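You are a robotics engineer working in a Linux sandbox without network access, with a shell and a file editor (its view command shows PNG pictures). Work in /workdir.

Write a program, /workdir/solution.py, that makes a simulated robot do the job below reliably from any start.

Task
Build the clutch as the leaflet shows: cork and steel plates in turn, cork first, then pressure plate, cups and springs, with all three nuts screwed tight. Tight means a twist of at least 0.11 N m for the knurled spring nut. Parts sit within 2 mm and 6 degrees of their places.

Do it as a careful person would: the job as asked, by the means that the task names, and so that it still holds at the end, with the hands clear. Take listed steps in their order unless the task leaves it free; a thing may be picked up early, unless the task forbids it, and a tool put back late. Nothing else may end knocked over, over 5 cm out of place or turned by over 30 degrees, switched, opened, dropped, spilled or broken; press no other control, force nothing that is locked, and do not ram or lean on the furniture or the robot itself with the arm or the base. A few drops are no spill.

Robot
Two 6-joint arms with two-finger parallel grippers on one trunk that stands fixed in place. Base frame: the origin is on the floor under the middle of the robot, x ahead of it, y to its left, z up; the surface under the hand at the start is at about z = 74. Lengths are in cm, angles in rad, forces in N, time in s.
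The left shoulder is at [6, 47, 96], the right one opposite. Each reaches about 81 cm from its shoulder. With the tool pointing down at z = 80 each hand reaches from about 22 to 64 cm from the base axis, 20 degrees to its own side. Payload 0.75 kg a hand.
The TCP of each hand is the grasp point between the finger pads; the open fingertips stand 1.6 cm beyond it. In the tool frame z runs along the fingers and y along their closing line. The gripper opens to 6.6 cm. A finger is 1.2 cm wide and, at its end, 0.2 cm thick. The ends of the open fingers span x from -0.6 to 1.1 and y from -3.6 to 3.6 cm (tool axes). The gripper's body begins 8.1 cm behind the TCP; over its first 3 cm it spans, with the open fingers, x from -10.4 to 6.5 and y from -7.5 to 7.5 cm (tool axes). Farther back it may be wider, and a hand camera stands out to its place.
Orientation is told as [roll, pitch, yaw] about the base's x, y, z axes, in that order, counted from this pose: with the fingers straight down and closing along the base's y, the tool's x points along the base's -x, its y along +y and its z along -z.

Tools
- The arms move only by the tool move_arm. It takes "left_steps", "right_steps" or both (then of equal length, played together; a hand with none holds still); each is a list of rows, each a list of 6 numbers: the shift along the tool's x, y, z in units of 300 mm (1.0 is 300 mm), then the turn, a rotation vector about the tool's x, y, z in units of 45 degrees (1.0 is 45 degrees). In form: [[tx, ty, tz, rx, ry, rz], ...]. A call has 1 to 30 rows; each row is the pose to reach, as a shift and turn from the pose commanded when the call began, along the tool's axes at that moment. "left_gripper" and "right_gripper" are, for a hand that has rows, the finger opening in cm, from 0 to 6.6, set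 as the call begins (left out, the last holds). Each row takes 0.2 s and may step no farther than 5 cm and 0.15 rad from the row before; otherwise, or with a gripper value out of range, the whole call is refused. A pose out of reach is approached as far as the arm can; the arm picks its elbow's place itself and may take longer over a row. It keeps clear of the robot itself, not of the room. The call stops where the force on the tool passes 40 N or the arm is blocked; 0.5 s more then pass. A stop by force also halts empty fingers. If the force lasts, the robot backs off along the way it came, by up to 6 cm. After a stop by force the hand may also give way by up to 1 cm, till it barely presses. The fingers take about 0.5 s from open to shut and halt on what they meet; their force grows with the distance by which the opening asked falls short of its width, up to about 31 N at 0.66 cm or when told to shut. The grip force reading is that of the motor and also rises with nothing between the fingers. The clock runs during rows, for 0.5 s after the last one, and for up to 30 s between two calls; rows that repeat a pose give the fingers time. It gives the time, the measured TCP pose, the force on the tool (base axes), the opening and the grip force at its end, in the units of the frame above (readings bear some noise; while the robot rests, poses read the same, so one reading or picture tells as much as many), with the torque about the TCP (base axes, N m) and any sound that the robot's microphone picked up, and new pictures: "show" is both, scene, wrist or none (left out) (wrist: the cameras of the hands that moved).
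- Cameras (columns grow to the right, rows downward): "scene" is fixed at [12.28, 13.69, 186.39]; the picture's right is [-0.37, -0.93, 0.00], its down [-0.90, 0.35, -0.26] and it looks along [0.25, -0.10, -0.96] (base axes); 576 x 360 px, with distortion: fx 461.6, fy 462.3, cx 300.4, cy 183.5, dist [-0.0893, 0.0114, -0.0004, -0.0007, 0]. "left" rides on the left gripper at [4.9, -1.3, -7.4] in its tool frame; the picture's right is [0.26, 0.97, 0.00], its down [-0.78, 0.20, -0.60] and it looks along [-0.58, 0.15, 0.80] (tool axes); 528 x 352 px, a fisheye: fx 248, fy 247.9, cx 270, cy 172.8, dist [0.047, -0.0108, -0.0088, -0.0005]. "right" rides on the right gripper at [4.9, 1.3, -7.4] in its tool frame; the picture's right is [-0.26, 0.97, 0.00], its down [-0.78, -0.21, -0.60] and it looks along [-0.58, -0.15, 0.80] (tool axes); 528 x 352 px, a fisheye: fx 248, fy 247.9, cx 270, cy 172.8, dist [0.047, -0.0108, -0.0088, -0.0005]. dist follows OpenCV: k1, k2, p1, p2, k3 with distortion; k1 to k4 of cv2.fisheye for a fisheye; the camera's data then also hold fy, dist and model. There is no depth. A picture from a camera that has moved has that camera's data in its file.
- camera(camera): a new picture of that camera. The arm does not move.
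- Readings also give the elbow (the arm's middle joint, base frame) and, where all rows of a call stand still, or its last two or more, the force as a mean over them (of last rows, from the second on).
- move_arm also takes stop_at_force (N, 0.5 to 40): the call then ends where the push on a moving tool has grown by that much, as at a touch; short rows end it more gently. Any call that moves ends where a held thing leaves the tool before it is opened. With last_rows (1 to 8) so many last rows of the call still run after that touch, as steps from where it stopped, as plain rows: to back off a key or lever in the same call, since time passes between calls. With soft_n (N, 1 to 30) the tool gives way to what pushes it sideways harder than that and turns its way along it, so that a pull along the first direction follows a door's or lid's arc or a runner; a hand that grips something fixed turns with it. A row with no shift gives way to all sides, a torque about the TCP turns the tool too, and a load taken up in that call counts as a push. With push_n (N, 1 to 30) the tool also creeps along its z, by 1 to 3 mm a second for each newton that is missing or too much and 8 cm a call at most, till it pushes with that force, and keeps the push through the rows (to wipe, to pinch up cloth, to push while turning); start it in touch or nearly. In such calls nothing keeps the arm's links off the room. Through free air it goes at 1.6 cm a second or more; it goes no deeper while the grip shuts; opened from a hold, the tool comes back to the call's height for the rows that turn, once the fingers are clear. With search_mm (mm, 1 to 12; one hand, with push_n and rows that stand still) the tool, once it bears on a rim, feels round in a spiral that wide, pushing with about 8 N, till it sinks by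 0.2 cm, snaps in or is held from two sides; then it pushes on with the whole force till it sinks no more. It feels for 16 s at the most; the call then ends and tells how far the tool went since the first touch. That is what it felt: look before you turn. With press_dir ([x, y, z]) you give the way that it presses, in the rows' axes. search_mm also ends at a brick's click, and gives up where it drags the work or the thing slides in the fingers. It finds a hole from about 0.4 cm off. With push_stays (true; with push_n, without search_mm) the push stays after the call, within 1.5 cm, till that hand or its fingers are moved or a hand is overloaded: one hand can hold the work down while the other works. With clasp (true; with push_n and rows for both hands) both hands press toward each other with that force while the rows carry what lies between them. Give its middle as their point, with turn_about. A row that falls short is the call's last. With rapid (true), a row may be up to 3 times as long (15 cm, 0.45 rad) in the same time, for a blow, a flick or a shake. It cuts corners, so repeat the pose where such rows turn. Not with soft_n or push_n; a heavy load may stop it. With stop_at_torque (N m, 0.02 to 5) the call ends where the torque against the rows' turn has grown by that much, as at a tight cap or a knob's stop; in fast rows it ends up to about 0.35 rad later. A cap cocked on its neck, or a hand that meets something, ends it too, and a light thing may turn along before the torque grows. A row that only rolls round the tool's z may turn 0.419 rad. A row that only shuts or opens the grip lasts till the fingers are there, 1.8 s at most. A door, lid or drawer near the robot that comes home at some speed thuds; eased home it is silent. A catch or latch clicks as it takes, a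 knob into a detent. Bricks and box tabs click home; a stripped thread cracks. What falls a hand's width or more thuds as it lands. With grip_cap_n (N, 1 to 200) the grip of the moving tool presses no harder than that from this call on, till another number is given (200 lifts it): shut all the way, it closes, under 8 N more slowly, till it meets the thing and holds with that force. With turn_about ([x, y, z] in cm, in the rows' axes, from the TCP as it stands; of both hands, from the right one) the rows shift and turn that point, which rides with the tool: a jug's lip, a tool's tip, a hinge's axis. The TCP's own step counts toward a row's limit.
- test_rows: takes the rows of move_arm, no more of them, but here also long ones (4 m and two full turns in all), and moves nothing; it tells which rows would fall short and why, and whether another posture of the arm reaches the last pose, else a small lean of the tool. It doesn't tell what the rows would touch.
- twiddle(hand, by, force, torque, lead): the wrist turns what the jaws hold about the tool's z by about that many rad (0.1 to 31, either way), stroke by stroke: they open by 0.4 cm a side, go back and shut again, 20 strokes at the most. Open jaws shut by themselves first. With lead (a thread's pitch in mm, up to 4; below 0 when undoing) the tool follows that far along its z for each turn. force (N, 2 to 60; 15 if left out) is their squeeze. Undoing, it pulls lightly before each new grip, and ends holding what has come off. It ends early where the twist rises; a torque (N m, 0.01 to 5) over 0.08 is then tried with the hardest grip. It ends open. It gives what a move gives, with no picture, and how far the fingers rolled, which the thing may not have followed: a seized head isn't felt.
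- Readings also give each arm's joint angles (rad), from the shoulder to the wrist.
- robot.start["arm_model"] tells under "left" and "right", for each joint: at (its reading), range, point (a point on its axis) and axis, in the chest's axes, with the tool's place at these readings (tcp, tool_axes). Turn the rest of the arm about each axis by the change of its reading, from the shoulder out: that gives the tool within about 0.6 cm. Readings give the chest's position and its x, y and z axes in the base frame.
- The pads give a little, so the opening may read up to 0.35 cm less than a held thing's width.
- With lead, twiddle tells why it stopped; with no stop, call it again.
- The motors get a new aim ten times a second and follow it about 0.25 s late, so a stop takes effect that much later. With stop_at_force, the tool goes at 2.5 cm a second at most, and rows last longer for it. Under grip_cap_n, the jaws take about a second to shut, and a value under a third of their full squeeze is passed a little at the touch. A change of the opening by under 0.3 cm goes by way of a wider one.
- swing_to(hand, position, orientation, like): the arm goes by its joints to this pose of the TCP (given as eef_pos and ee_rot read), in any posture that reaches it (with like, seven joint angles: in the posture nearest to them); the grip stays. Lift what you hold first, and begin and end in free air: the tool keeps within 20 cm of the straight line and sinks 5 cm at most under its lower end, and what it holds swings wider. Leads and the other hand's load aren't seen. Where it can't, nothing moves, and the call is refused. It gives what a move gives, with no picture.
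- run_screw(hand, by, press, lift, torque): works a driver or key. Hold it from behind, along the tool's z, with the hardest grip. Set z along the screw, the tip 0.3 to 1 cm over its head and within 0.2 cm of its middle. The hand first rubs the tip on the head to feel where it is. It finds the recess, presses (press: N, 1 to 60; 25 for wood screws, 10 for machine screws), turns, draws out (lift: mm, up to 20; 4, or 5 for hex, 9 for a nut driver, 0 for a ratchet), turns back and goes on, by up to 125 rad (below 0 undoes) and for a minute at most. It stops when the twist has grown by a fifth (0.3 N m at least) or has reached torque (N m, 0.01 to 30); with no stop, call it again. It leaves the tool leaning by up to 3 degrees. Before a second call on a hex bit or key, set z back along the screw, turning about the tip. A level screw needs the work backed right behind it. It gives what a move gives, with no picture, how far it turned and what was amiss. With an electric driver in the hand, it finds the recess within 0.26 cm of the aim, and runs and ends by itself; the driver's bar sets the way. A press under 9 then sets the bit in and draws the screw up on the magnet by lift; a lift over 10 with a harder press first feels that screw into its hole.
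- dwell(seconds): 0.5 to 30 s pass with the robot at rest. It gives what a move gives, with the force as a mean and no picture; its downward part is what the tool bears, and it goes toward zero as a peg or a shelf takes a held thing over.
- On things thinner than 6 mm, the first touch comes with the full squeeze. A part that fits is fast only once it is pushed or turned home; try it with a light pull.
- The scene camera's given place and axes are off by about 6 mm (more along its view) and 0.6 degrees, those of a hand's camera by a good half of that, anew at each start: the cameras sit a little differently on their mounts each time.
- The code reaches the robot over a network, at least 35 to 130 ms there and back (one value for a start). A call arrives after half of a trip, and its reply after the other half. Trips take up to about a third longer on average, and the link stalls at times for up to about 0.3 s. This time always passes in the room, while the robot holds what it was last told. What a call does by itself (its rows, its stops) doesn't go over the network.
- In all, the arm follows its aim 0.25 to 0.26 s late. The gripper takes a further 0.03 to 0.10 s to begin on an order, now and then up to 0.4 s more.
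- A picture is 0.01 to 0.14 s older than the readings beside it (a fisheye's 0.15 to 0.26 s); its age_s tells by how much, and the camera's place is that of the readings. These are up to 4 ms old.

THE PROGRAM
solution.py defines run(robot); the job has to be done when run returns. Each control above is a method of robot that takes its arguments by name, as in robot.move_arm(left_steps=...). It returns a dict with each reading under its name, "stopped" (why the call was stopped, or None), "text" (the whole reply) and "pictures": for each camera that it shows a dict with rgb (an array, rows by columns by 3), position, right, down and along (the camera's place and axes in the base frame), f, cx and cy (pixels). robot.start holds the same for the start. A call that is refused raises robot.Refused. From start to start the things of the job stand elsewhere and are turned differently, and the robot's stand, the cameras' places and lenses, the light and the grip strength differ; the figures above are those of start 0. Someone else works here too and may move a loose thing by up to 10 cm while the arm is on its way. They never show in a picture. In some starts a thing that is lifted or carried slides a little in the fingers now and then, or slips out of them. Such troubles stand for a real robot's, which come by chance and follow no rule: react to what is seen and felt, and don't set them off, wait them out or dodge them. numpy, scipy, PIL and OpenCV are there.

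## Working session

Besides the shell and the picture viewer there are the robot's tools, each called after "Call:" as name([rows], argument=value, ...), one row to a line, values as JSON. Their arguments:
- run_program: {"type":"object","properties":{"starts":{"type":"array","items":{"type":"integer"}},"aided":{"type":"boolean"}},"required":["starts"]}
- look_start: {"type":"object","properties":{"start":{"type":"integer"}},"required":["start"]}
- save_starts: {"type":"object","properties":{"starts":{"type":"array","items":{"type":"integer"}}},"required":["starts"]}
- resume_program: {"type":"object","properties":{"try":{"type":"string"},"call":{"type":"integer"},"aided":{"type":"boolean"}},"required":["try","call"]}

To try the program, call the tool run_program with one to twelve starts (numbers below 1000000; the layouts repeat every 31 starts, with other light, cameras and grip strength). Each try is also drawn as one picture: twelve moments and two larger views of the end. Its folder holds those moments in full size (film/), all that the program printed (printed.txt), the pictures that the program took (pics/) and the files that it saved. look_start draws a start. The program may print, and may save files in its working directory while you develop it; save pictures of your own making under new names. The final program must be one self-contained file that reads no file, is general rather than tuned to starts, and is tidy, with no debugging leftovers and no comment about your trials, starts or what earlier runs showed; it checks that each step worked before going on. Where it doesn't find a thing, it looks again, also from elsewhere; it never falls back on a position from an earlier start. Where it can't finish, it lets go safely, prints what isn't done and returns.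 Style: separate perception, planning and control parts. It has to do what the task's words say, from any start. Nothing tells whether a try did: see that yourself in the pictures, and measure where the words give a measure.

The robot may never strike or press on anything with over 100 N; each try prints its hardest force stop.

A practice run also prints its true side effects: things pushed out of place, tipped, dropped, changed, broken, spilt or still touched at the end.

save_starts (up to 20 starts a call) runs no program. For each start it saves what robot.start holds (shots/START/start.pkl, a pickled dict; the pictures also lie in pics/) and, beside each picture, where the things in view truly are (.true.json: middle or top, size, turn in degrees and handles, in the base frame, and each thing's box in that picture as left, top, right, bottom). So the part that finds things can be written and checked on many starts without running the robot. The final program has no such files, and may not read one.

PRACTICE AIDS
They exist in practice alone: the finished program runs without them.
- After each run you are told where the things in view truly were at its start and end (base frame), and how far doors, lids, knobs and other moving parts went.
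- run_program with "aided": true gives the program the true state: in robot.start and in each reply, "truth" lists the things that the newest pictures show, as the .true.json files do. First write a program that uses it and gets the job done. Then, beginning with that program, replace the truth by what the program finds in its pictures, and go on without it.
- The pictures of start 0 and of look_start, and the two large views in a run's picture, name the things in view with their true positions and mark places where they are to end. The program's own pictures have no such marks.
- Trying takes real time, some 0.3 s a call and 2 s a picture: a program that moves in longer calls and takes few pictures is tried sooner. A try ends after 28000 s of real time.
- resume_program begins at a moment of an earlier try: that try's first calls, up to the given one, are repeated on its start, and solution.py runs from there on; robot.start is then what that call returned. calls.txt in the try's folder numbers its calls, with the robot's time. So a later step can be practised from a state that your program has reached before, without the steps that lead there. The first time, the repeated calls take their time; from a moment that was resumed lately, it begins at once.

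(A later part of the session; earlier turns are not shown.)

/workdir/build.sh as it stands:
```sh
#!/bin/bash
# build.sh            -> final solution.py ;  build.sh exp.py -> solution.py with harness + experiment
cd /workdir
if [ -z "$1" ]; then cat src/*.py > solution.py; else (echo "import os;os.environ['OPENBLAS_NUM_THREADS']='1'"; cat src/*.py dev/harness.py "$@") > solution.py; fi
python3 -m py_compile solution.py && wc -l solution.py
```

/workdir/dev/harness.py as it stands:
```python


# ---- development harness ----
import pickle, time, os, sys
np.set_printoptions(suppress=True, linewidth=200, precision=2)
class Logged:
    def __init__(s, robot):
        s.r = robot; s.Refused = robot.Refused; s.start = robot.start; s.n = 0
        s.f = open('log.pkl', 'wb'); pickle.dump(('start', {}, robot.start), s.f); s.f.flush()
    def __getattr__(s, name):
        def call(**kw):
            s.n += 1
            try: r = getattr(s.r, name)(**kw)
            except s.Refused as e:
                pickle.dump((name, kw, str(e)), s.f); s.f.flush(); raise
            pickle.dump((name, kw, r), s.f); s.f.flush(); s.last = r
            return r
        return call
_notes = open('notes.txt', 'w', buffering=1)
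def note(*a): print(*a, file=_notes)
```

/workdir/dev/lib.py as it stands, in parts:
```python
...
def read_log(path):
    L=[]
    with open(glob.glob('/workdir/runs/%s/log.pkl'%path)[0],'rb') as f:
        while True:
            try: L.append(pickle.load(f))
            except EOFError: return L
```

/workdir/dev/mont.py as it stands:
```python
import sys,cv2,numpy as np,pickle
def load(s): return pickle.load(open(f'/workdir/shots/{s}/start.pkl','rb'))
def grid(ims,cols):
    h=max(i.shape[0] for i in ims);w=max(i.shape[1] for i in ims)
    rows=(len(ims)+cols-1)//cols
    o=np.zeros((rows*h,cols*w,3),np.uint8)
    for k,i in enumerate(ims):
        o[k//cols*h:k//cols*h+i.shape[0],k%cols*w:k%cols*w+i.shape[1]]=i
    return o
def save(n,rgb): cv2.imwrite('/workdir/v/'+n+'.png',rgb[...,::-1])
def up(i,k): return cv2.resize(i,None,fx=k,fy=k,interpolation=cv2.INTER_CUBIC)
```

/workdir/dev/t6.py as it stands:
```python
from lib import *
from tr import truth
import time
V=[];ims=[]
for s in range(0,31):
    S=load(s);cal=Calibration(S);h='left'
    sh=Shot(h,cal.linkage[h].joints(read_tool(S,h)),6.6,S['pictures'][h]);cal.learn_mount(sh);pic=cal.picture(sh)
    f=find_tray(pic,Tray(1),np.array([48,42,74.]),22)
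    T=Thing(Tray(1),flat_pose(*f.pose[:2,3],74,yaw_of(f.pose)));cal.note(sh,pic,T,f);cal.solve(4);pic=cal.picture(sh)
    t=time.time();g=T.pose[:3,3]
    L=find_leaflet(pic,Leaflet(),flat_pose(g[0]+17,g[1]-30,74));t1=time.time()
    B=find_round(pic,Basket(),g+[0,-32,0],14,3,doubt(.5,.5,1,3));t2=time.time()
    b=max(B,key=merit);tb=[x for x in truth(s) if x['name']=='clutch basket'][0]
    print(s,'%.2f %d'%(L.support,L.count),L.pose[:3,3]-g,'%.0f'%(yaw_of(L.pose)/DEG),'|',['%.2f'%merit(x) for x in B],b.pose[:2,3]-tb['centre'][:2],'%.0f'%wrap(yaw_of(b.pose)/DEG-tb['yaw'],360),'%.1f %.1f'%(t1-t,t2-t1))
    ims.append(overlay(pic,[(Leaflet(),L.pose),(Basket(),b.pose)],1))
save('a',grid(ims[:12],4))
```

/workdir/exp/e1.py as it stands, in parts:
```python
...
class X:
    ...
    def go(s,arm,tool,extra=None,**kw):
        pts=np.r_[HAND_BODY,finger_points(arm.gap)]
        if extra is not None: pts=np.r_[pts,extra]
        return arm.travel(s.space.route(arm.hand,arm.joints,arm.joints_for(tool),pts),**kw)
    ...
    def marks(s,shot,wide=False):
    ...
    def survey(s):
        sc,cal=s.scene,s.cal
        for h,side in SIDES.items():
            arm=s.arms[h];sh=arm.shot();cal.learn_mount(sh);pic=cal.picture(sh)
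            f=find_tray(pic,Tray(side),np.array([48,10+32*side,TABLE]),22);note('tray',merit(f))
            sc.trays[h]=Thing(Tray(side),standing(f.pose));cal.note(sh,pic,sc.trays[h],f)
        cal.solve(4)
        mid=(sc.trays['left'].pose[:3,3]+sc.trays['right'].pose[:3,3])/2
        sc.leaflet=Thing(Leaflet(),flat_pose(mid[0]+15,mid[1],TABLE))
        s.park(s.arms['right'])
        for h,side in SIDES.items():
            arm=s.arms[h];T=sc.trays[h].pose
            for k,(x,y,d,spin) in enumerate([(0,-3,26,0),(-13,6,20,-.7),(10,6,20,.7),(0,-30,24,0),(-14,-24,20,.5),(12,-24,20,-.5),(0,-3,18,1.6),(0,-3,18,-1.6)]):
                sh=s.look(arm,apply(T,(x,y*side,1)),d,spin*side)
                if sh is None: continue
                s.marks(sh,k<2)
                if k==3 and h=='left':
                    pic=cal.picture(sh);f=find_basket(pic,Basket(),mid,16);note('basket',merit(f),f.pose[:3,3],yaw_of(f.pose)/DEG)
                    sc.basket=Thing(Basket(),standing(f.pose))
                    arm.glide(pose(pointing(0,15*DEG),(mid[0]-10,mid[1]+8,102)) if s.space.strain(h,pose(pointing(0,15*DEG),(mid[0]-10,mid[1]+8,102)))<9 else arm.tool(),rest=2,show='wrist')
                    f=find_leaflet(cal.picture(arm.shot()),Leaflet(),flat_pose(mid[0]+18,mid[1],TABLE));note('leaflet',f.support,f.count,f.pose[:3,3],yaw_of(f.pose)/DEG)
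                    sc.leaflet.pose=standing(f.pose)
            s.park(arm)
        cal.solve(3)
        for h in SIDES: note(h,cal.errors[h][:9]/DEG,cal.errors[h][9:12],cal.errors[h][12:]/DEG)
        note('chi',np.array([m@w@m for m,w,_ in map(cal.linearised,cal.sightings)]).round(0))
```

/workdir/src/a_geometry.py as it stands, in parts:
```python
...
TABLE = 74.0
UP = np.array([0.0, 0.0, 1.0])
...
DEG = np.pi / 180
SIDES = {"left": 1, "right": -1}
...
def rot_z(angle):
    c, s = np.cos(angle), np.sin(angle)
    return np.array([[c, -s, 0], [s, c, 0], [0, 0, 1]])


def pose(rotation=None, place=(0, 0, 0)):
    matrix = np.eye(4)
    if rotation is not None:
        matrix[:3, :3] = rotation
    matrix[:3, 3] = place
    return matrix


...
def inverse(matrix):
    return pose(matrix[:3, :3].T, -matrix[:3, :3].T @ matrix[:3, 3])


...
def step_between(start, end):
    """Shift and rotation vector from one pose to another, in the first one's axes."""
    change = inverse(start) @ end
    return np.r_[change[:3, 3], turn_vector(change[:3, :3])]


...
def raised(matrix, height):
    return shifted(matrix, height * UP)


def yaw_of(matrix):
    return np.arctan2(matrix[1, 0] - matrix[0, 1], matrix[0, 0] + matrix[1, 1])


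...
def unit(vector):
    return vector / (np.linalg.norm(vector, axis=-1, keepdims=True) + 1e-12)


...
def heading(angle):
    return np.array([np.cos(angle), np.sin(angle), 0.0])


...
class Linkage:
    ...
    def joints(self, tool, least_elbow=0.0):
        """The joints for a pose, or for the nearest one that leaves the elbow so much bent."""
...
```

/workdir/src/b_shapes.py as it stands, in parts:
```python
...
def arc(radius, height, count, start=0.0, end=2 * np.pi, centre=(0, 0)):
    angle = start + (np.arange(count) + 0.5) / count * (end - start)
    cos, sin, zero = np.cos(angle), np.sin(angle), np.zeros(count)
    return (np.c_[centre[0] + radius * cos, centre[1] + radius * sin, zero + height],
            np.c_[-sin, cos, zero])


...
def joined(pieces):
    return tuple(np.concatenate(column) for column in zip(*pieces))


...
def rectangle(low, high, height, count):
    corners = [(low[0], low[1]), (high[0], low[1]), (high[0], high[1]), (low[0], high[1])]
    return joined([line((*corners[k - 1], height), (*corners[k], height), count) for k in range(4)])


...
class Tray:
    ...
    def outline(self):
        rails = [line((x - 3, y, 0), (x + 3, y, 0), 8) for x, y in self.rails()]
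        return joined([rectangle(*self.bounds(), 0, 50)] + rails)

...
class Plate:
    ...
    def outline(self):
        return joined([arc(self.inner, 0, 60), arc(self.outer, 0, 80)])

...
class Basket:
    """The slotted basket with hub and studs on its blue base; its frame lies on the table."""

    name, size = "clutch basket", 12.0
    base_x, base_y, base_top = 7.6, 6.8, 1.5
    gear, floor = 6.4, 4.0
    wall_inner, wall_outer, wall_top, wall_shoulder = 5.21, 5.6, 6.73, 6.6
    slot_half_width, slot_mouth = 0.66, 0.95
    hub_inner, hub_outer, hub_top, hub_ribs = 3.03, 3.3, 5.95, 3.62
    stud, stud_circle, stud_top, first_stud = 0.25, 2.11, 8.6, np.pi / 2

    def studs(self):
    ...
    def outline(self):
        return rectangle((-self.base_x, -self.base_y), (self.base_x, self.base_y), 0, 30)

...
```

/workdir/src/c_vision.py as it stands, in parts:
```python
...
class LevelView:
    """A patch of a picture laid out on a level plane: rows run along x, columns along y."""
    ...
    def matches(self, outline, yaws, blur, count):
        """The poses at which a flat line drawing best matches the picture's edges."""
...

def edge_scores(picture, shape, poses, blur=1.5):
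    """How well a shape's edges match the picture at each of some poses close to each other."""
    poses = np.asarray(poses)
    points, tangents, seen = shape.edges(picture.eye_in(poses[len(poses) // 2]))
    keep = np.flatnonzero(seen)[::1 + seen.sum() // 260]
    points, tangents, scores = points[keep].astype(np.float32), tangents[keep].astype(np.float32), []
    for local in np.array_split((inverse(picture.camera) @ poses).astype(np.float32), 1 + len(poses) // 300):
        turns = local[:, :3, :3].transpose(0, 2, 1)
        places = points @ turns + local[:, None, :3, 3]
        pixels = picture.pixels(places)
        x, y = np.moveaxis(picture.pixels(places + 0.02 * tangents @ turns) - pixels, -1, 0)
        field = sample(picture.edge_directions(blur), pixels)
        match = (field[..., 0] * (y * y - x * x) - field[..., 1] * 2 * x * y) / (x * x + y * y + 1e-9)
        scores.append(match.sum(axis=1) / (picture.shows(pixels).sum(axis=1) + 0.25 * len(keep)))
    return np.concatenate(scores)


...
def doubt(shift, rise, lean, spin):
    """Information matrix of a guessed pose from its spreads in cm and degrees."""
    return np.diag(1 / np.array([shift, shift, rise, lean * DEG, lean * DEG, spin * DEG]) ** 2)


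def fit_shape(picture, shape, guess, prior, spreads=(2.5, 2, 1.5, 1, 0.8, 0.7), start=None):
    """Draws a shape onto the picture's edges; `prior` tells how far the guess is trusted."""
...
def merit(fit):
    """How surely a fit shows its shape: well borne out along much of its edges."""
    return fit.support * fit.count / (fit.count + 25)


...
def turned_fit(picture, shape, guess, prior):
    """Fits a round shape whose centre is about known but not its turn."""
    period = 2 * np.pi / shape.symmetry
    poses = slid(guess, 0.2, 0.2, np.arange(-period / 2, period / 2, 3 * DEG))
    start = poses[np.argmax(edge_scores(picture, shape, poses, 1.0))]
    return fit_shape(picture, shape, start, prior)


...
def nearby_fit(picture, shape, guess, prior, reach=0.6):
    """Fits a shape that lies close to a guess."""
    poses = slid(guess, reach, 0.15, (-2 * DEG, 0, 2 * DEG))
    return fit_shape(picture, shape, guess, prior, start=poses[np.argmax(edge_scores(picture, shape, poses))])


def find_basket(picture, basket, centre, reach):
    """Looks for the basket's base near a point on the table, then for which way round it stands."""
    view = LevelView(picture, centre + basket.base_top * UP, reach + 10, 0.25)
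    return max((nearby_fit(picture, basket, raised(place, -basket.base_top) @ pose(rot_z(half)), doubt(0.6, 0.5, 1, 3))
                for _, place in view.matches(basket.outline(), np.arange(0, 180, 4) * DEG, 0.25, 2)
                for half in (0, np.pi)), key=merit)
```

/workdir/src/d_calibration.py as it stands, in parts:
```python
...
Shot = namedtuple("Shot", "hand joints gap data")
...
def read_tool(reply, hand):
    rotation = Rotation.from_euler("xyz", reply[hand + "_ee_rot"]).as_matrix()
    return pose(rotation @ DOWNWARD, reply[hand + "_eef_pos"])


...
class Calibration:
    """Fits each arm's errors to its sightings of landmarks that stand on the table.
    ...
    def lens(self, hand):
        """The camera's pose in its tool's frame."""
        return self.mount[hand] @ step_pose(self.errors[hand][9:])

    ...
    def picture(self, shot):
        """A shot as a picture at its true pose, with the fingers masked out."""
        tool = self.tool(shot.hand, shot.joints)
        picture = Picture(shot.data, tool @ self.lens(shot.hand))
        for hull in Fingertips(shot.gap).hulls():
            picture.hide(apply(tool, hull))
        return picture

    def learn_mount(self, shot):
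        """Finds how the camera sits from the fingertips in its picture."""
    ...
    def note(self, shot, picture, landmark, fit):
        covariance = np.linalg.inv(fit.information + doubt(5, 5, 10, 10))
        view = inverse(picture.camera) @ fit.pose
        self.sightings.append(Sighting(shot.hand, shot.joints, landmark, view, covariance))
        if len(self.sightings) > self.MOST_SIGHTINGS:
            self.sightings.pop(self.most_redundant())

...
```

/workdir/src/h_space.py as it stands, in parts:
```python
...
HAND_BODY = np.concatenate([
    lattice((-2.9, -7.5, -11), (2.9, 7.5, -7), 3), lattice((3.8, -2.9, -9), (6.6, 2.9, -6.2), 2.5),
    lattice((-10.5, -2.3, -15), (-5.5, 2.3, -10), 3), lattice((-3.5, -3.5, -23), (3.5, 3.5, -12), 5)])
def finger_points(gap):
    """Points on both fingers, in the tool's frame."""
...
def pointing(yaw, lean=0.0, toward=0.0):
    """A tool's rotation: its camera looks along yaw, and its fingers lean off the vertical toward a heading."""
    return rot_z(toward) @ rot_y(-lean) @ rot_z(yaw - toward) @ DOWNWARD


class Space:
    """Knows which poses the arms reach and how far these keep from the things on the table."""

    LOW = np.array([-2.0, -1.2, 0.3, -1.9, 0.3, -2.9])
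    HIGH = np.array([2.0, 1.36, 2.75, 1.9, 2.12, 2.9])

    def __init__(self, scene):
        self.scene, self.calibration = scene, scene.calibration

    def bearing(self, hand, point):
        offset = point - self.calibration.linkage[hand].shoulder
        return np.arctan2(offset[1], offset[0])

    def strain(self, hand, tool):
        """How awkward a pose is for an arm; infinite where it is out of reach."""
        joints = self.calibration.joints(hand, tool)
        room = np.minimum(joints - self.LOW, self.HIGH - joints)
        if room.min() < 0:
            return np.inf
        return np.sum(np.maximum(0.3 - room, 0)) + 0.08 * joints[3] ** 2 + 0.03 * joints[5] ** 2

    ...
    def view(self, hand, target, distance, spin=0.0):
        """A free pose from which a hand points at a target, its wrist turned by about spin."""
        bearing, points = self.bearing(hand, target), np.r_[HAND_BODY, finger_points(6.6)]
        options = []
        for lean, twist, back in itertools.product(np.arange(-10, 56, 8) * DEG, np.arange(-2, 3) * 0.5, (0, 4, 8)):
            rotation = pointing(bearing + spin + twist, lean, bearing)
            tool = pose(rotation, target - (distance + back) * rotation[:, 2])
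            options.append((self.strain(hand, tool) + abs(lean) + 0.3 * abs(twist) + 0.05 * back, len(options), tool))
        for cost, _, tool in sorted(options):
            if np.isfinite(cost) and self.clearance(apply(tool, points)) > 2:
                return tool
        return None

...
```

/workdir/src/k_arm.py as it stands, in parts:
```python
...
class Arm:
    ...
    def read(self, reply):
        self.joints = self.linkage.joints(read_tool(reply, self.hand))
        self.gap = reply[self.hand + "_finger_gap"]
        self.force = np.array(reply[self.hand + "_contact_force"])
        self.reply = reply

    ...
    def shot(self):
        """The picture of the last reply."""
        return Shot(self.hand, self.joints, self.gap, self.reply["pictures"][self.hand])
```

View /workdir/v/a.png

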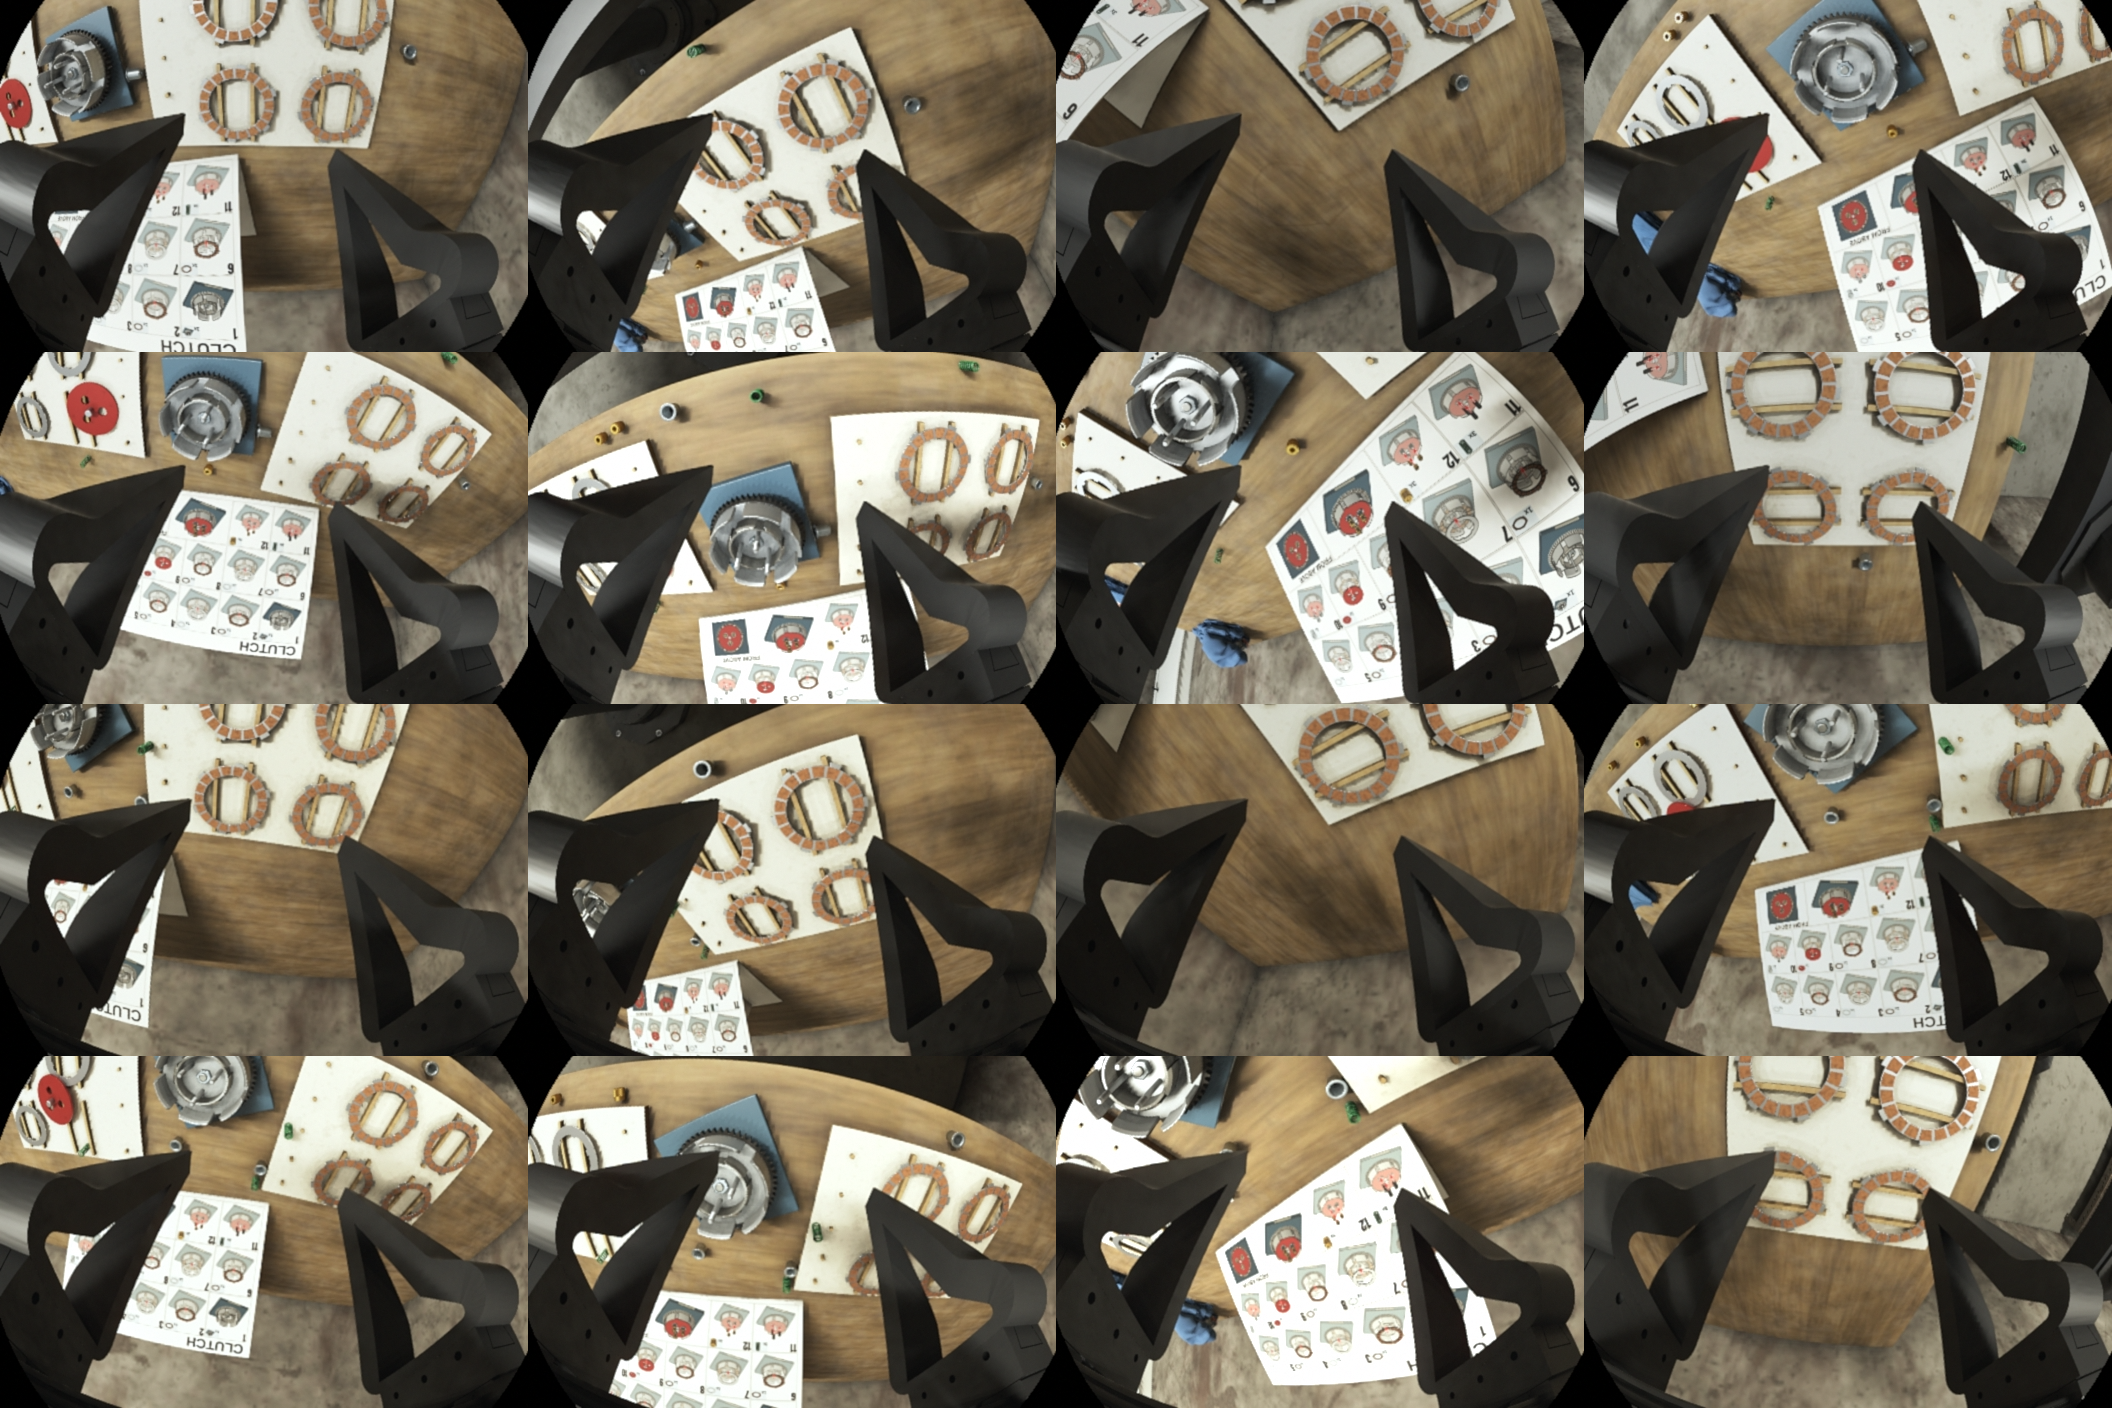

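```bash
cd /workdir/dev; cat > t8.py <<'E'
from lib import *
L=read_log('007_start7');S=L[0][2];cal=Calibration(S);h='left';lk=cal.linkage[h]
for n,kw,r in L[14:38]:
    if h+'_steps' not in kw: continue
    q=lk.joints(read_tool(r,h));j=np.array(r['left_joint angles'])[[0,1,3,4,5,6]]
    print(len(kw[h+'_steps']),(q-j-[0,.197,-.197,0,0,0])*1e3,j,r['left_eef_pos'],r['left_ee_rot'],r['left_contact_force'],r['time'])
print(r['text'])
E
python3 t8.py
```

```text
12 [-369.32   -2.3     2.3  -101.82   -0.72    4.32] [ 0.18  0.54  1.49  0.05  1.2  -0.  ] [50.89, 37.65, 85.7] [-0.046, 0.08, -0.168] [-5.2, 0.5, 0.2] 83.1
8 [ 226.78   -2.32    2.12 -100.63   -1.13   23.49] [-0.11  0.53  1.52  0.05  1.16 -0.01] [51.38, 51.25, 85.28] [-0.045, 0.068, 0.122] [4.6, 0.6, -0.3] 85.4
8 [-299.19   -0.79    1.42  -92.16   -0.47    3.74] [ 0.15  0.31  1.94  0.04  0.96 -0.  ] [42.31, 40.74, 84.1] [-0.037, 0.07, -0.124] [4.0, -0.6, -0.8] 87.6
12 [ -309.4     -1.23     1.47   -97.5     -2.61 -1783.87] [0.15 0.35 2.13 0.05 0.61 0.89] [41.1, 40.96, 78.59] [-0.065, -0.014, 0.777] [0.7, 0.5, 0.3] 90.8
1 [ -310.06     0.27     1.44   -99.88    -0.95 -1787.24] [0.15 0.33 2.12 0.05 0.64 0.89] [40.95, 40.93, 79.43] [-0.061, -0.009, 0.779] [0.0, 0.5, -1.6] 91.6
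1 [ -309.64     0.34    -0.39   -93.09    -0.71 -1784.97] [0.15 0.32 2.12 0.05 0.64 0.89] [41.25, 40.93, 79.67] [-0.066, -0.015, 0.775] [-0.5, 0.2, -1.2] 92.5
1 [ -310.19    -1.54     0.1    -98.92    -0.31 -1779.89] [0.15 0.32 2.12 0.05 0.64 0.89] [41.32, 40.88, 79.87] [-0.073, -0.019, 0.775] [1.0, -0.6, -1.0] 93.3
1 [ -309.79    -0.41     1.76  -100.92    -1.05 -1777.92] [0.15 0.33 2.12 0.05 0.63 0.89] [41.15, 40.9, 79.53] [-0.068, -0.014, 0.775] [1.3, -0.5, 1.0] 94.0
15 [-669.44   -0.57    1.13  -89.54   -0.61    6.1 ] [ 0.34  0.83  1.11  0.04  0.71 -0.  ] [65.61, 25.65, 82.94] [-0.045, -0.478, -0.3] [-6.7, 2.3, 1.1] 97.7
11 [ -677.53    -0.87     0.69  -100.78    -0.19 -1799.1 ] [0.34 0.88 1.07 0.05 0.7  0.9 ] [66.29, 25.07, 81.98] [-0.422, -0.258, 0.647] [-5.8, 1.9, 0.4] 100.6
1 [ -683.35    -1.54     2.82  -103.32    -1.15 -1811.72] [0.34 0.86 1.07 0.05 0.72 0.91] [66.09, 24.9, 82.63] [-0.421, -0.251, 0.649] [1.1, 0.2, -2.0] 101.5
1 [ -684.03    -0.95     1.71  -100.14    -1.25 -1796.22] [0.34 0.86 1.06 0.05 0.73 0.9 ] [66.26, 24.83, 83.08] [-0.421, -0.258, 0.641] [0.0, 0.3, -2.4] 102.2
1 [ -683.73    -2.43     4.19   -89.36    -4.43 -1818.74] [0.34 0.86 1.06 0.04 0.73 0.91] [66.38, 24.88, 83.33] [-0.428, -0.262, 0.651] [3.8, -1.2, -1.8] 103.0
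1 [ -669.8     -2.09     2.9   -116.2     -1.93 -1792.28] [0.34 0.86 1.06 0.06 0.72 0.9 ] [66.46, 25.15, 83.2] [-0.433, -0.258, 0.653] [1.6, -0.5, 0.9] 103.8
13 [-1089.95    -1.42     3.39   -94.23    -3.06     8.47] [ 0.55  0.93  0.95  0.05  0.78 -0.01] [61.65, 12.47, 82.44] [-0.049, -0.482, -0.511] [-6.3, 3.5, -0.3] 107.0
11 [-1095.95     0.32    -0.73  -100.4      0.55 -1791.7 ] [0.55 0.98 0.89 0.05 0.79 0.9 ] [62.3, 11.8, 81.69] [-0.424, -0.26, 0.431] [-1.1, 0.5, 1.7] 109.9
1 [-1096.33    -1.07     4.63  -100.04    -4.   -1794.39] [0.55 0.98 0.86 0.05 0.82 0.9 ] [62.29, 11.76, 82.2] [-0.417, -0.255, 0.428] [-0.1, 0.8, -2.4] 110.7
time: 110.7
left_eef_pos: [62.29, 11.76, 82.2]
left_ee_rot: [-0.417, -0.255, 0.428]
left_contact_force: [-0.1, 0.8, -2.4]
left_wrist_torque: [-0.01, -0.02, -0.02]
left_finger_gap: 6.62
left_finger_force: 0.1
left_joint angles: [0.548, 0.977, 0.0, 0.86, 0.051, 0.822, 0.897]
left_elbow: [30.17, 32.14, 108.16]
right_eef_pos: [30.42, -49.78, 99.83]
right_ee_rot: [0.024, 0.04, -0.002]
right_contact_force: [0.7, -0.2, -0.6]
right_wrist_torque: [0.01, 0.01, 0.0]
right_finger_gap: 6.61
right_finger_force: 0.2
right_joint angles: [-0.129, -0.323, 0.0, 2.114, 0.021, 1.393, -0.133]
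right_elbow: [2.3, -46.52, 126.3]
left joints allow a turn about the tool's z of: [3.84, -2.094]
chest position: [-0.0, -0.02, 96.02]
chest axes: [[1.0, 0.0, 0.0], [0.0, 1.0, 0.0], [0.0, 0.0, 1.0]]
```

```bash
cd /workdir; python3 - <<'E'
s=open('src/h_space.py').read()
s=s.replace('''        """A free pose from which a hand points at a target, its wrist turned by about spin."""
        bearing, points = self.bearing(hand, target), np.r_[HAND_BODY, finger_points(6.6)]
        options = []
        for lean, twist, back in itertools.product(np.arange(-10, 56, 8) * DEG, np.arange(-2, 3) * 0.5, (0, 4, 8)):
            rotation = pointing(bearing + spin + twist, lean, bearing)
            tool = pose(rotation, target - (distance + back) * rotation[:, 2])
            options.append((self.strain(hand, tool) + abs(lean) + 0.3 * abs(twist) + 0.05 * back, len(options), tool))
''','''        """A free pose whose camera sees a target clear of the fingers, the wrist turned by about spin."""
        bearing, points = self.bearing(hand, target), np.r_[HAND_BODY, finger_points(6.6)]
        eye, sight = self.calibration.lens(hand)[:3, 3], unit(np.array([-0.33, 0.09 * SIDES[hand], 1.0]))
        options = []
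        for lean, twist, back in itertools.product(np.arange(-14, 56, 7) * DEG, np.arange(-2, 3) * 0.5, (0, 4, 8)):
            rotation = pointing(bearing + spin + twist, lean, bearing)
            tool = pose(rotation, target - rotation @ (eye + (distance + back) * sight))
            slant = np.arccos(-(rotation @ sight)[2])
            options.append((self.strain(hand, tool) + slant + 0.3 * abs(twist) + 0.05 * back, len(options), tool))
''')
s=s.replace("[-2.0, -1.2, 0.3, -1.9, 0.3, -2.9]","[-2.0, -1.2, 0.3, -1.9, 0.3, -2.8]").replace("1.9, 2.12, 2.9]","1.9, 2.12, 2.8]")
open('src/h_space.py','w').write(s)
s=open('exp/e1.py').read()
s=s.replace("[(0,-3,26,0),(-13,6,20,-.7),(10,6,20,.7),(0,-30,24,0),(-14,-24,20,.5),(12,-24,20,-.5),(0,-3,18,1.6),(0,-3,18,-1.6)]","[(0,-3,36,0),(-10,4,30,-.7),(7,4,30,.7),(0,-31,34,0),(-14,-24,30,.5),(10,-24,30,-.5),(0,-3,28,1.6),(0,-3,28,-1.6)]")
s=s.replace("                    sc.basket=Thing","                    assert merit(f)>.38\n                    sc.basket=Thing")
open('exp/e1.py','w').write(s)
E
cat > exp/e3.py <<'E'
def run(robot):
    robot=Logged(robot);x=X(robot);x.survey();arm=x.arms['left'];B=x.scene.basket
    T=pose(pointing(x.space.bearing('left',B.pose[:3,3])),B.pose[:3,3]+[0,0,14])
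    x.go(arm,T,rest=2,show='wrist');x.marks(arm.shot());out=[];cum=np.zeros(3)
    def raw(rows,tag):
        nonlocal cum
        R=[list(np.r_[T[:3,:3].T@np.array(v)/30,0,0,0]) for v in rows];cum=cum+rows[-1]
        arm.read(robot.move_arm(left_steps=R+R[-1:],show='wrist'))
        pic=x.cal.picture(arm.shot());f=nearby_fit(pic,B.shape,B.pose,doubt(1,1,2,2))
        true=B.pose@inverse(f.pose)@arm.tool()
        a,b=step_between(T,arm.tool()),step_between(T,true)
        note(tag,'cmd',cum*10,'read',T[:3,:3]@a[:3]*10,a[3:]*1e3,'true-read',T[:3,:3]@(b-a)[:3]*10,(b-a)[3:]*1e3,'%.2f'%f.support)
    u=heading(x.space.bearing('left',B.pose[:3,3]));v=np.cross(UP,u);note(u)
    for d,tag,st in ((u,'rad',.15),(v,'tan',.15),(UP,'up',.3)):
        for sg,n in ((1,5),(-1,9),(1,4)):
            for k in range(n): raw([d*st*sg],tag)
    for k in range(4): raw([np.zeros(3)],'still')
    print(x.cal.joints('left',T))
E
./build.sh exp/e1.py exp/e3.py
```

```text
1179 solution.py
```

Call:
run_program(starts=[11])

```text
start 11: the program crashed; ended at 18 s after 5 calls; force stops 0; side effects: none; picture: runs/008_start11/film.png
truly, at the start (base frame, cm): clutch basket middle [46.8, 19.3, 78.3], turned -89.0 degrees; cork plate middle [38.1, 42.2, 76.5], turned -83.0 degrees; steel plate middle [36.5, -7.6, 76.4], turned -99.0 degrees; cork plate middle [51.7, 41.8, 76.5], turned -71.0 degrees; steel plate middle [37.6, -21.4, 76.4], turned -81.0 degrees; cork plate middle [38.5, 56.0, 76.5], turned -98.0 degrees; steel plate middle [51.2, -20.3, 76.4], turned -105.0 degrees; cork plate middle [52.1, 55.6, 76.5], turned -77.0 degrees; pressure plate middle [36.1, -8.2, 77.3], turned -129.0 degrees; spring cup middle [57.9, 31.2, 76.4], turned -151.0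 degrees; clutch spring middle [28.6, 31.2, 75.5], turned -101.0 degrees; spring cup middle [35.0, 12.4, 75.0], turned 104.0 degrees; clutch spring middle [58.5, 16.6, 75.5], turned -128.0 degrees; spring cup middle [62.1, 43.9, 75.0], turned 12.0 degrees; clutch spring middle [31.5, 17.5, 75.5], turned -71.0 degrees; knurled spring nut middle [29.2, 24.5, 74.8], turned 99.0 degrees
truly, at the end (base frame, cm): clutch basket middle [46.8, 19.3, 78.3], turned -89.0 degrees; cork plate middle [38.1, 42.2, 76.5], turned -83.0 degrees; steel plate middle [36.5, -7.6, 76.4], turned -99.0 degrees; cork plate middle [51.7, 41.8, 76.5], turned -71.0 degrees; steel plate middle [37.6, -21.4, 76.4], turned -81.0 degrees; cork plate middle [38.5, 56.0, 76.5], turned -98.0 degrees; steel plate middle [51.2, -20.3, 76.4], turned -105.0 degrees; cork plate middle [52.1, 55.6, 76.5], turned -77.0 degrees; pressure plate middle [36.1, -8.2, 77.3], turned -129.0 degrees; spring cup middle [57.9, 31.2, 76.4], turned -151.0 degrees; clutch spring middle [28.6, 31.2, 75.5], turned -101.0 degrees; spring cup middle [35.0, 12.4, 75.0], turned 104.0 degrees; clutch spring middle [58.5, 16.6, 75.5], turned -128.0 degrees; spring cup middle [62.1, 43.9, 75.0], turned 12.0 degrees; clutch spring middle [31.5, 17.5, 75.5], turned -71.0 degrees; knurled spring nut middle [29.2, 24.5, 74.8], turned 99.0 degrees
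Traceback (most recent call last):
  File "solution.py", line 1163, in run
    robot=Logged(robot);x=X(robot);x.survey();arm=x.arms['left'];B=x.scene.basket
                                   ~~~~~~~~^^
  File "solution.py", line 1153, in survey
    assert merit(f)>.38
           ^^^^^^^^^^^^
AssertionError
```

```bash
cd /workdir; grep -vE "^miss" runs/008_start11/notes.txt | sed -E 's/ +/ /g; s/(\.[0-9])[0-9]+/\1/g' | tail -66
```

```text
tray 0.7
tray 0.6
left ['tr 0.7 0.5 0.9']
left ['tr 0.7 0.1 0.2']
left ['tr 0.7 0.0 0.1']
left ['tr 0.7 0.1 0.1', 'tr 0.6 1.5 3.0']
basket 0.1 [36.7 -1.9 75.1] 179.2
```

```bash
cd /workdir/dev; cat >> lib.py <<'E'
def shots_of(L,cal):
    return [Shot(h,cal.linkage[h].joints(read_tool(r,h)),r[h+'_finger_gap'],r['pictures'][h]) for n,kw,r in L if isinstance(r,dict) for h in SIDES if h in r.get('pictures',{})]
E
cat > t9.py <<'E'
from lib import *
L=read_log('008_start11');S=L[0][2];cal=Calibration(S);SH=shots_of(L,cal);cal.learn_mount(SH[0])
pic=cal.picture(SH[-1]);b=Basket()
V=LevelView(pic,np.array([44,17,75.5]),26,.25)
M=V.matches(b.outline(),np.arange(0,180,4)*DEG,.25,8)
for sc,p in M: print(sc,p[:3,3],yaw_of(p)/DEG)
M=LevelView(pic,np.array([44,17,80.3]),26,.25).matches(joined([arc(5.6,0,60),arc(5.2,0,40),arc(3.1,0,40)]),[0],.25,4)
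for sc,p in M: print(sc,p[:3,3],yaw_of(p)/DEG)
save('a',grid([SH[-1].data['rgb'],up((V.colour*V.free[...,None]).astype(np.uint8),2)],2))
E
python3 t9.py
```

```text
0.45204204 [45.75 20.   75.5 ] 92.0
0.45156318 [49.25 -0.5  75.5 ] 96.0
0.45126522 [36.25 -2.25 75.5 ] 100.0
0.4313846 [48.25  0.   75.5 ] 8.0
0.42394412 [49.   0.5 75.5] 96.0
0.39206934 [46.75 19.25 75.5 ] 4.0
0.3861452 [47.25 20.   75.5 ] 92.0
0.37827072 [46.5 23.  75.5] 0.0
0.46551055 [45.25 19.5  80.3 ] 0.0
0.37358603 [48.25 40.5  80.3 ] 0.0
0.32411122 [62.    4.25 80.3 ] 0.0
0.309016 [36.25 40.5  80.3 ] 0.0
```

View /workdir/v/a.png

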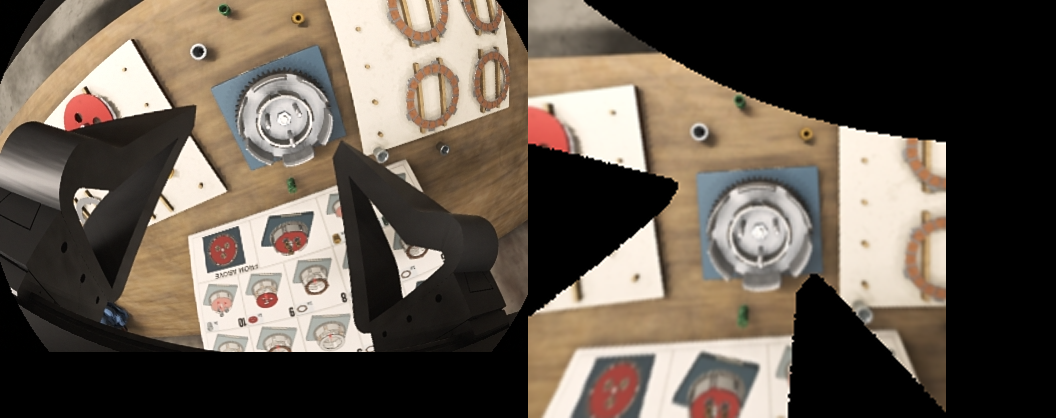

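```bash
cd /workdir; python3 - <<'E'
s=open('src/b_shapes.py').read()
s=s.replace('''        return rectangle((-self.base_x, -self.base_y), (self.base_x, self.base_y), 0, 30)''','''        return joined([arc(self.wall_outer, 0, 60), arc(self.wall_inner, 0, 40)])''')
s=s.replace('''    name, size = "clutch basket", 12.0''','''    name, symmetry, size = "clutch basket", 1, 12.0''')
open('src/b_shapes.py','w').write(s)
s=open('src/c_vision.py').read()
s=s[:s.index('def find_basket(')]+'''def find_basket(picture, basket, centre, reach):
    """Looks for the basket near a point on the table: first for its blue base, then for its wall."""
    view = LevelView(picture, centre + basket.base_top * UP, reach + 8, 0.4)
    blue = view.free * (view.colour[..., 2] > 1.2 * view.colour[..., 0] + 4)
    around = cv2.filter2D(blue, -1, disc(9.5 / view.pitch), borderType=cv2.BORDER_CONSTANT)
    base = view.points[around >= 0.9 * around.max()].mean(axis=0)
    view = LevelView(picture, np.array([*base[:2], TABLE + basket.wall_top]), 11, 0.16)
    fits = [turned_fit(picture, basket, raised(place, -basket.wall_top), doubt(0.6, 0.5, 1, 3))
            for _, place in view.matches(basket.outline(), [0.0], 0.16, 3)]
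    best = max(fits, key=merit)
    return max((fit_shape(picture, basket, best.pose @ pose(rot_z(k * np.pi / 3)), doubt(0.6, 0.5, 1, 3))
                for k in range(6)), key=merit)


'''
s=s.replace('''def edge_scores(''','''def disc(radius):
    steps = np.arange(-int(radius), int(radius) + 1)
    return (np.hypot(steps[:, None], steps) <= radius).astype(np.float32)


def edge_scores(''')
open('src/c_vision.py','w').write(s)
E
cd dev; sed -i 's/B=find_round(pic,Basket(),g+\[0,-32,0\],14,3,doubt(.5,.5,1,3))/B=[find_basket(pic,Basket(),g+[0,-32,0],16)]/' t6.py; python3 t6.py | cut -d'|' -f2 | paste - - -; cd ..; ./build.sh exp/e1.py exp/e3.py
```

```text
 ['0.45'] [0.38 0.2 ] -0 0.8 1.1	 ['0.46'] [0.4  0.98] 1 0.7 1.1	 ['0.55'] [0.41 0.08] 2 0.7 1.4
 ['0.44'] [0.43 1.13] 2 0.7 1.2	 ['0.54'] [0.41 0.21] -1 0.7 1.1	 ['0.53'] [-0.11 -0.15] -1 0.6 1.0
 ['0.50'] [ 0.11 -0.63] -2 0.6 1.0	 ['0.44'] [0.28 0.36] 0 0.6 1.1	 ['0.45'] [0.63 0.37] 1 0.7 1.2
 ['0.50'] [0.17 0.61] 1 0.8 1.2	 ['0.50'] [-0.7  -0.85] -2 0.7 1.0	 ['0.55'] [0.64 0.64] 2 0.8 1.2
 ['0.31'] [-2.15  0.73] 119 0.7 1.2	 ['0.53'] [0.14 0.23] 1 0.7 1.1	 ['0.46'] [-0.08 -0.45] -1 0.8 1.1
 ['0.51'] [ 0.16 -0.67] -2 0.7 1.0	 ['0.43'] [0.12 0.34] 1 0.7 1.3	 ['0.49'] [1.12 0.11] -1 0.6 1.1
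 ['0.51'] [-0.09  0.08] 1 0.7 1.1	 ['0.52'] [0.3  0.18] 2 0.7 0.9	 ['0.54'] [0.77 0.28] 4 0.7 1.0
 ['0.45'] [-0.02 -0.1 ] 0 0.8 1.1	 ['0.53'] [-1.46 -0.16] -7 0.6 1.1	 ['0.46'] [-0.39  0.06] 1 0.8 0.8
 ['0.50'] [-0.12 -0.91] -1 0.6 0.9	 ['0.44'] [ 0.04 -1.26] -3 0.7 1.0	 ['0.47'] [ 0.05 -0.48] -0 0.7 1.1
 ['0.47'] [-0.49  0.15] 2 0.7 1.1	 ['0.49'] [0.93 0.33] 3 0.7 1.1	 ['0.46'] [0.07 0.67] 1 0.6 0.9
 ['0.51'] [ 0.28 -0.13] -1 0.5 1.0		
1190 solution.py
```

Call:
run_program(starts=[11])

```text
start 11: the program ran to its end; ended at 153 s after 79 calls; force stops 0; side effects: none; picture: runs/009_start11/film.png
truly, at the start (base frame, cm): clutch basket middle [46.8, 19.3, 78.3], turned -89.0 degrees; cork plate middle [38.1, 42.2, 76.5], turned -83.0 degrees; steel plate middle [36.5, -7.6, 76.4], turned -99.0 degrees; cork plate middle [51.7, 41.8, 76.5], turned -71.0 degrees; steel plate middle [37.6, -21.4, 76.4], turned -81.0 degrees; cork plate middle [38.5, 56.0, 76.5], turned -98.0 degrees; steel plate middle [51.2, -20.3, 76.4], turned -105.0 degrees; cork plate middle [52.1, 55.6, 76.5], turned -77.0 degrees; pressure plate middle [36.1, -8.2, 77.3], turned -129.0 degrees; spring cup middle [57.9, 31.2, 76.4], turned -151.0 degrees; clutch spring middle [28.6, 31.2, 75.5], turned -101.0 degrees; spring cup middle [35.0, 12.4, 75.0], turned 104.0 degrees; clutch spring middle [58.5, 16.6, 75.5], turned -128.0 degrees; spring cup middle [62.1, 43.9, 75.0], turned 12.0 degrees; clutch spring middle [31.5, 17.5, 75.5], turned -71.0 degrees; knurled spring nut middle [29.2, 24.5, 74.8], turned 99.0 degrees
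truly, at the end (base frame, cm): clutch basket middle [46.8, 19.3, 78.3], turned -89.0 degrees; cork plate middle [38.1, 42.2, 76.5], turned -83.0 degrees; steel plate middle [36.5, -7.6, 76.4], turned -99.0 degrees; cork plate middle [51.7, 41.8, 76.5], turned -71.0 degrees; steel plate middle [37.6, -21.4, 76.4], turned -81.0 degrees; cork plate middle [38.5, 56.0, 76.5], turned -98.0 degrees; steel plate middle [51.2, -20.3, 76.4], turned -105.0 degrees; cork plate middle [52.1, 55.6, 76.5], turned -77.0 degrees; pressure plate middle [36.1, -8.2, 77.3], turned -129.0 degrees; spring cup middle [57.9, 31.2, 76.4], turned -151.0 degrees; clutch spring middle [28.6, 31.2, 75.5], turned -101.0 degrees; spring cup middle [35.0, 12.4, 75.0], turned 104.0 degrees; clutch spring middle [58.5, 16.6, 75.5], turned -128.0 degrees; spring cup middle [62.1, 43.9, 75.0], turned 12.0 degrees; clutch spring middle [31.5, 17.5, 75.5], turned -71.0 degrees; knurled spring nut middle [29.2, 24.5, 74.8], turned 99.0 degrees
[-0.58  0.78  1.12 -0.02  1.27 -0.04]
```

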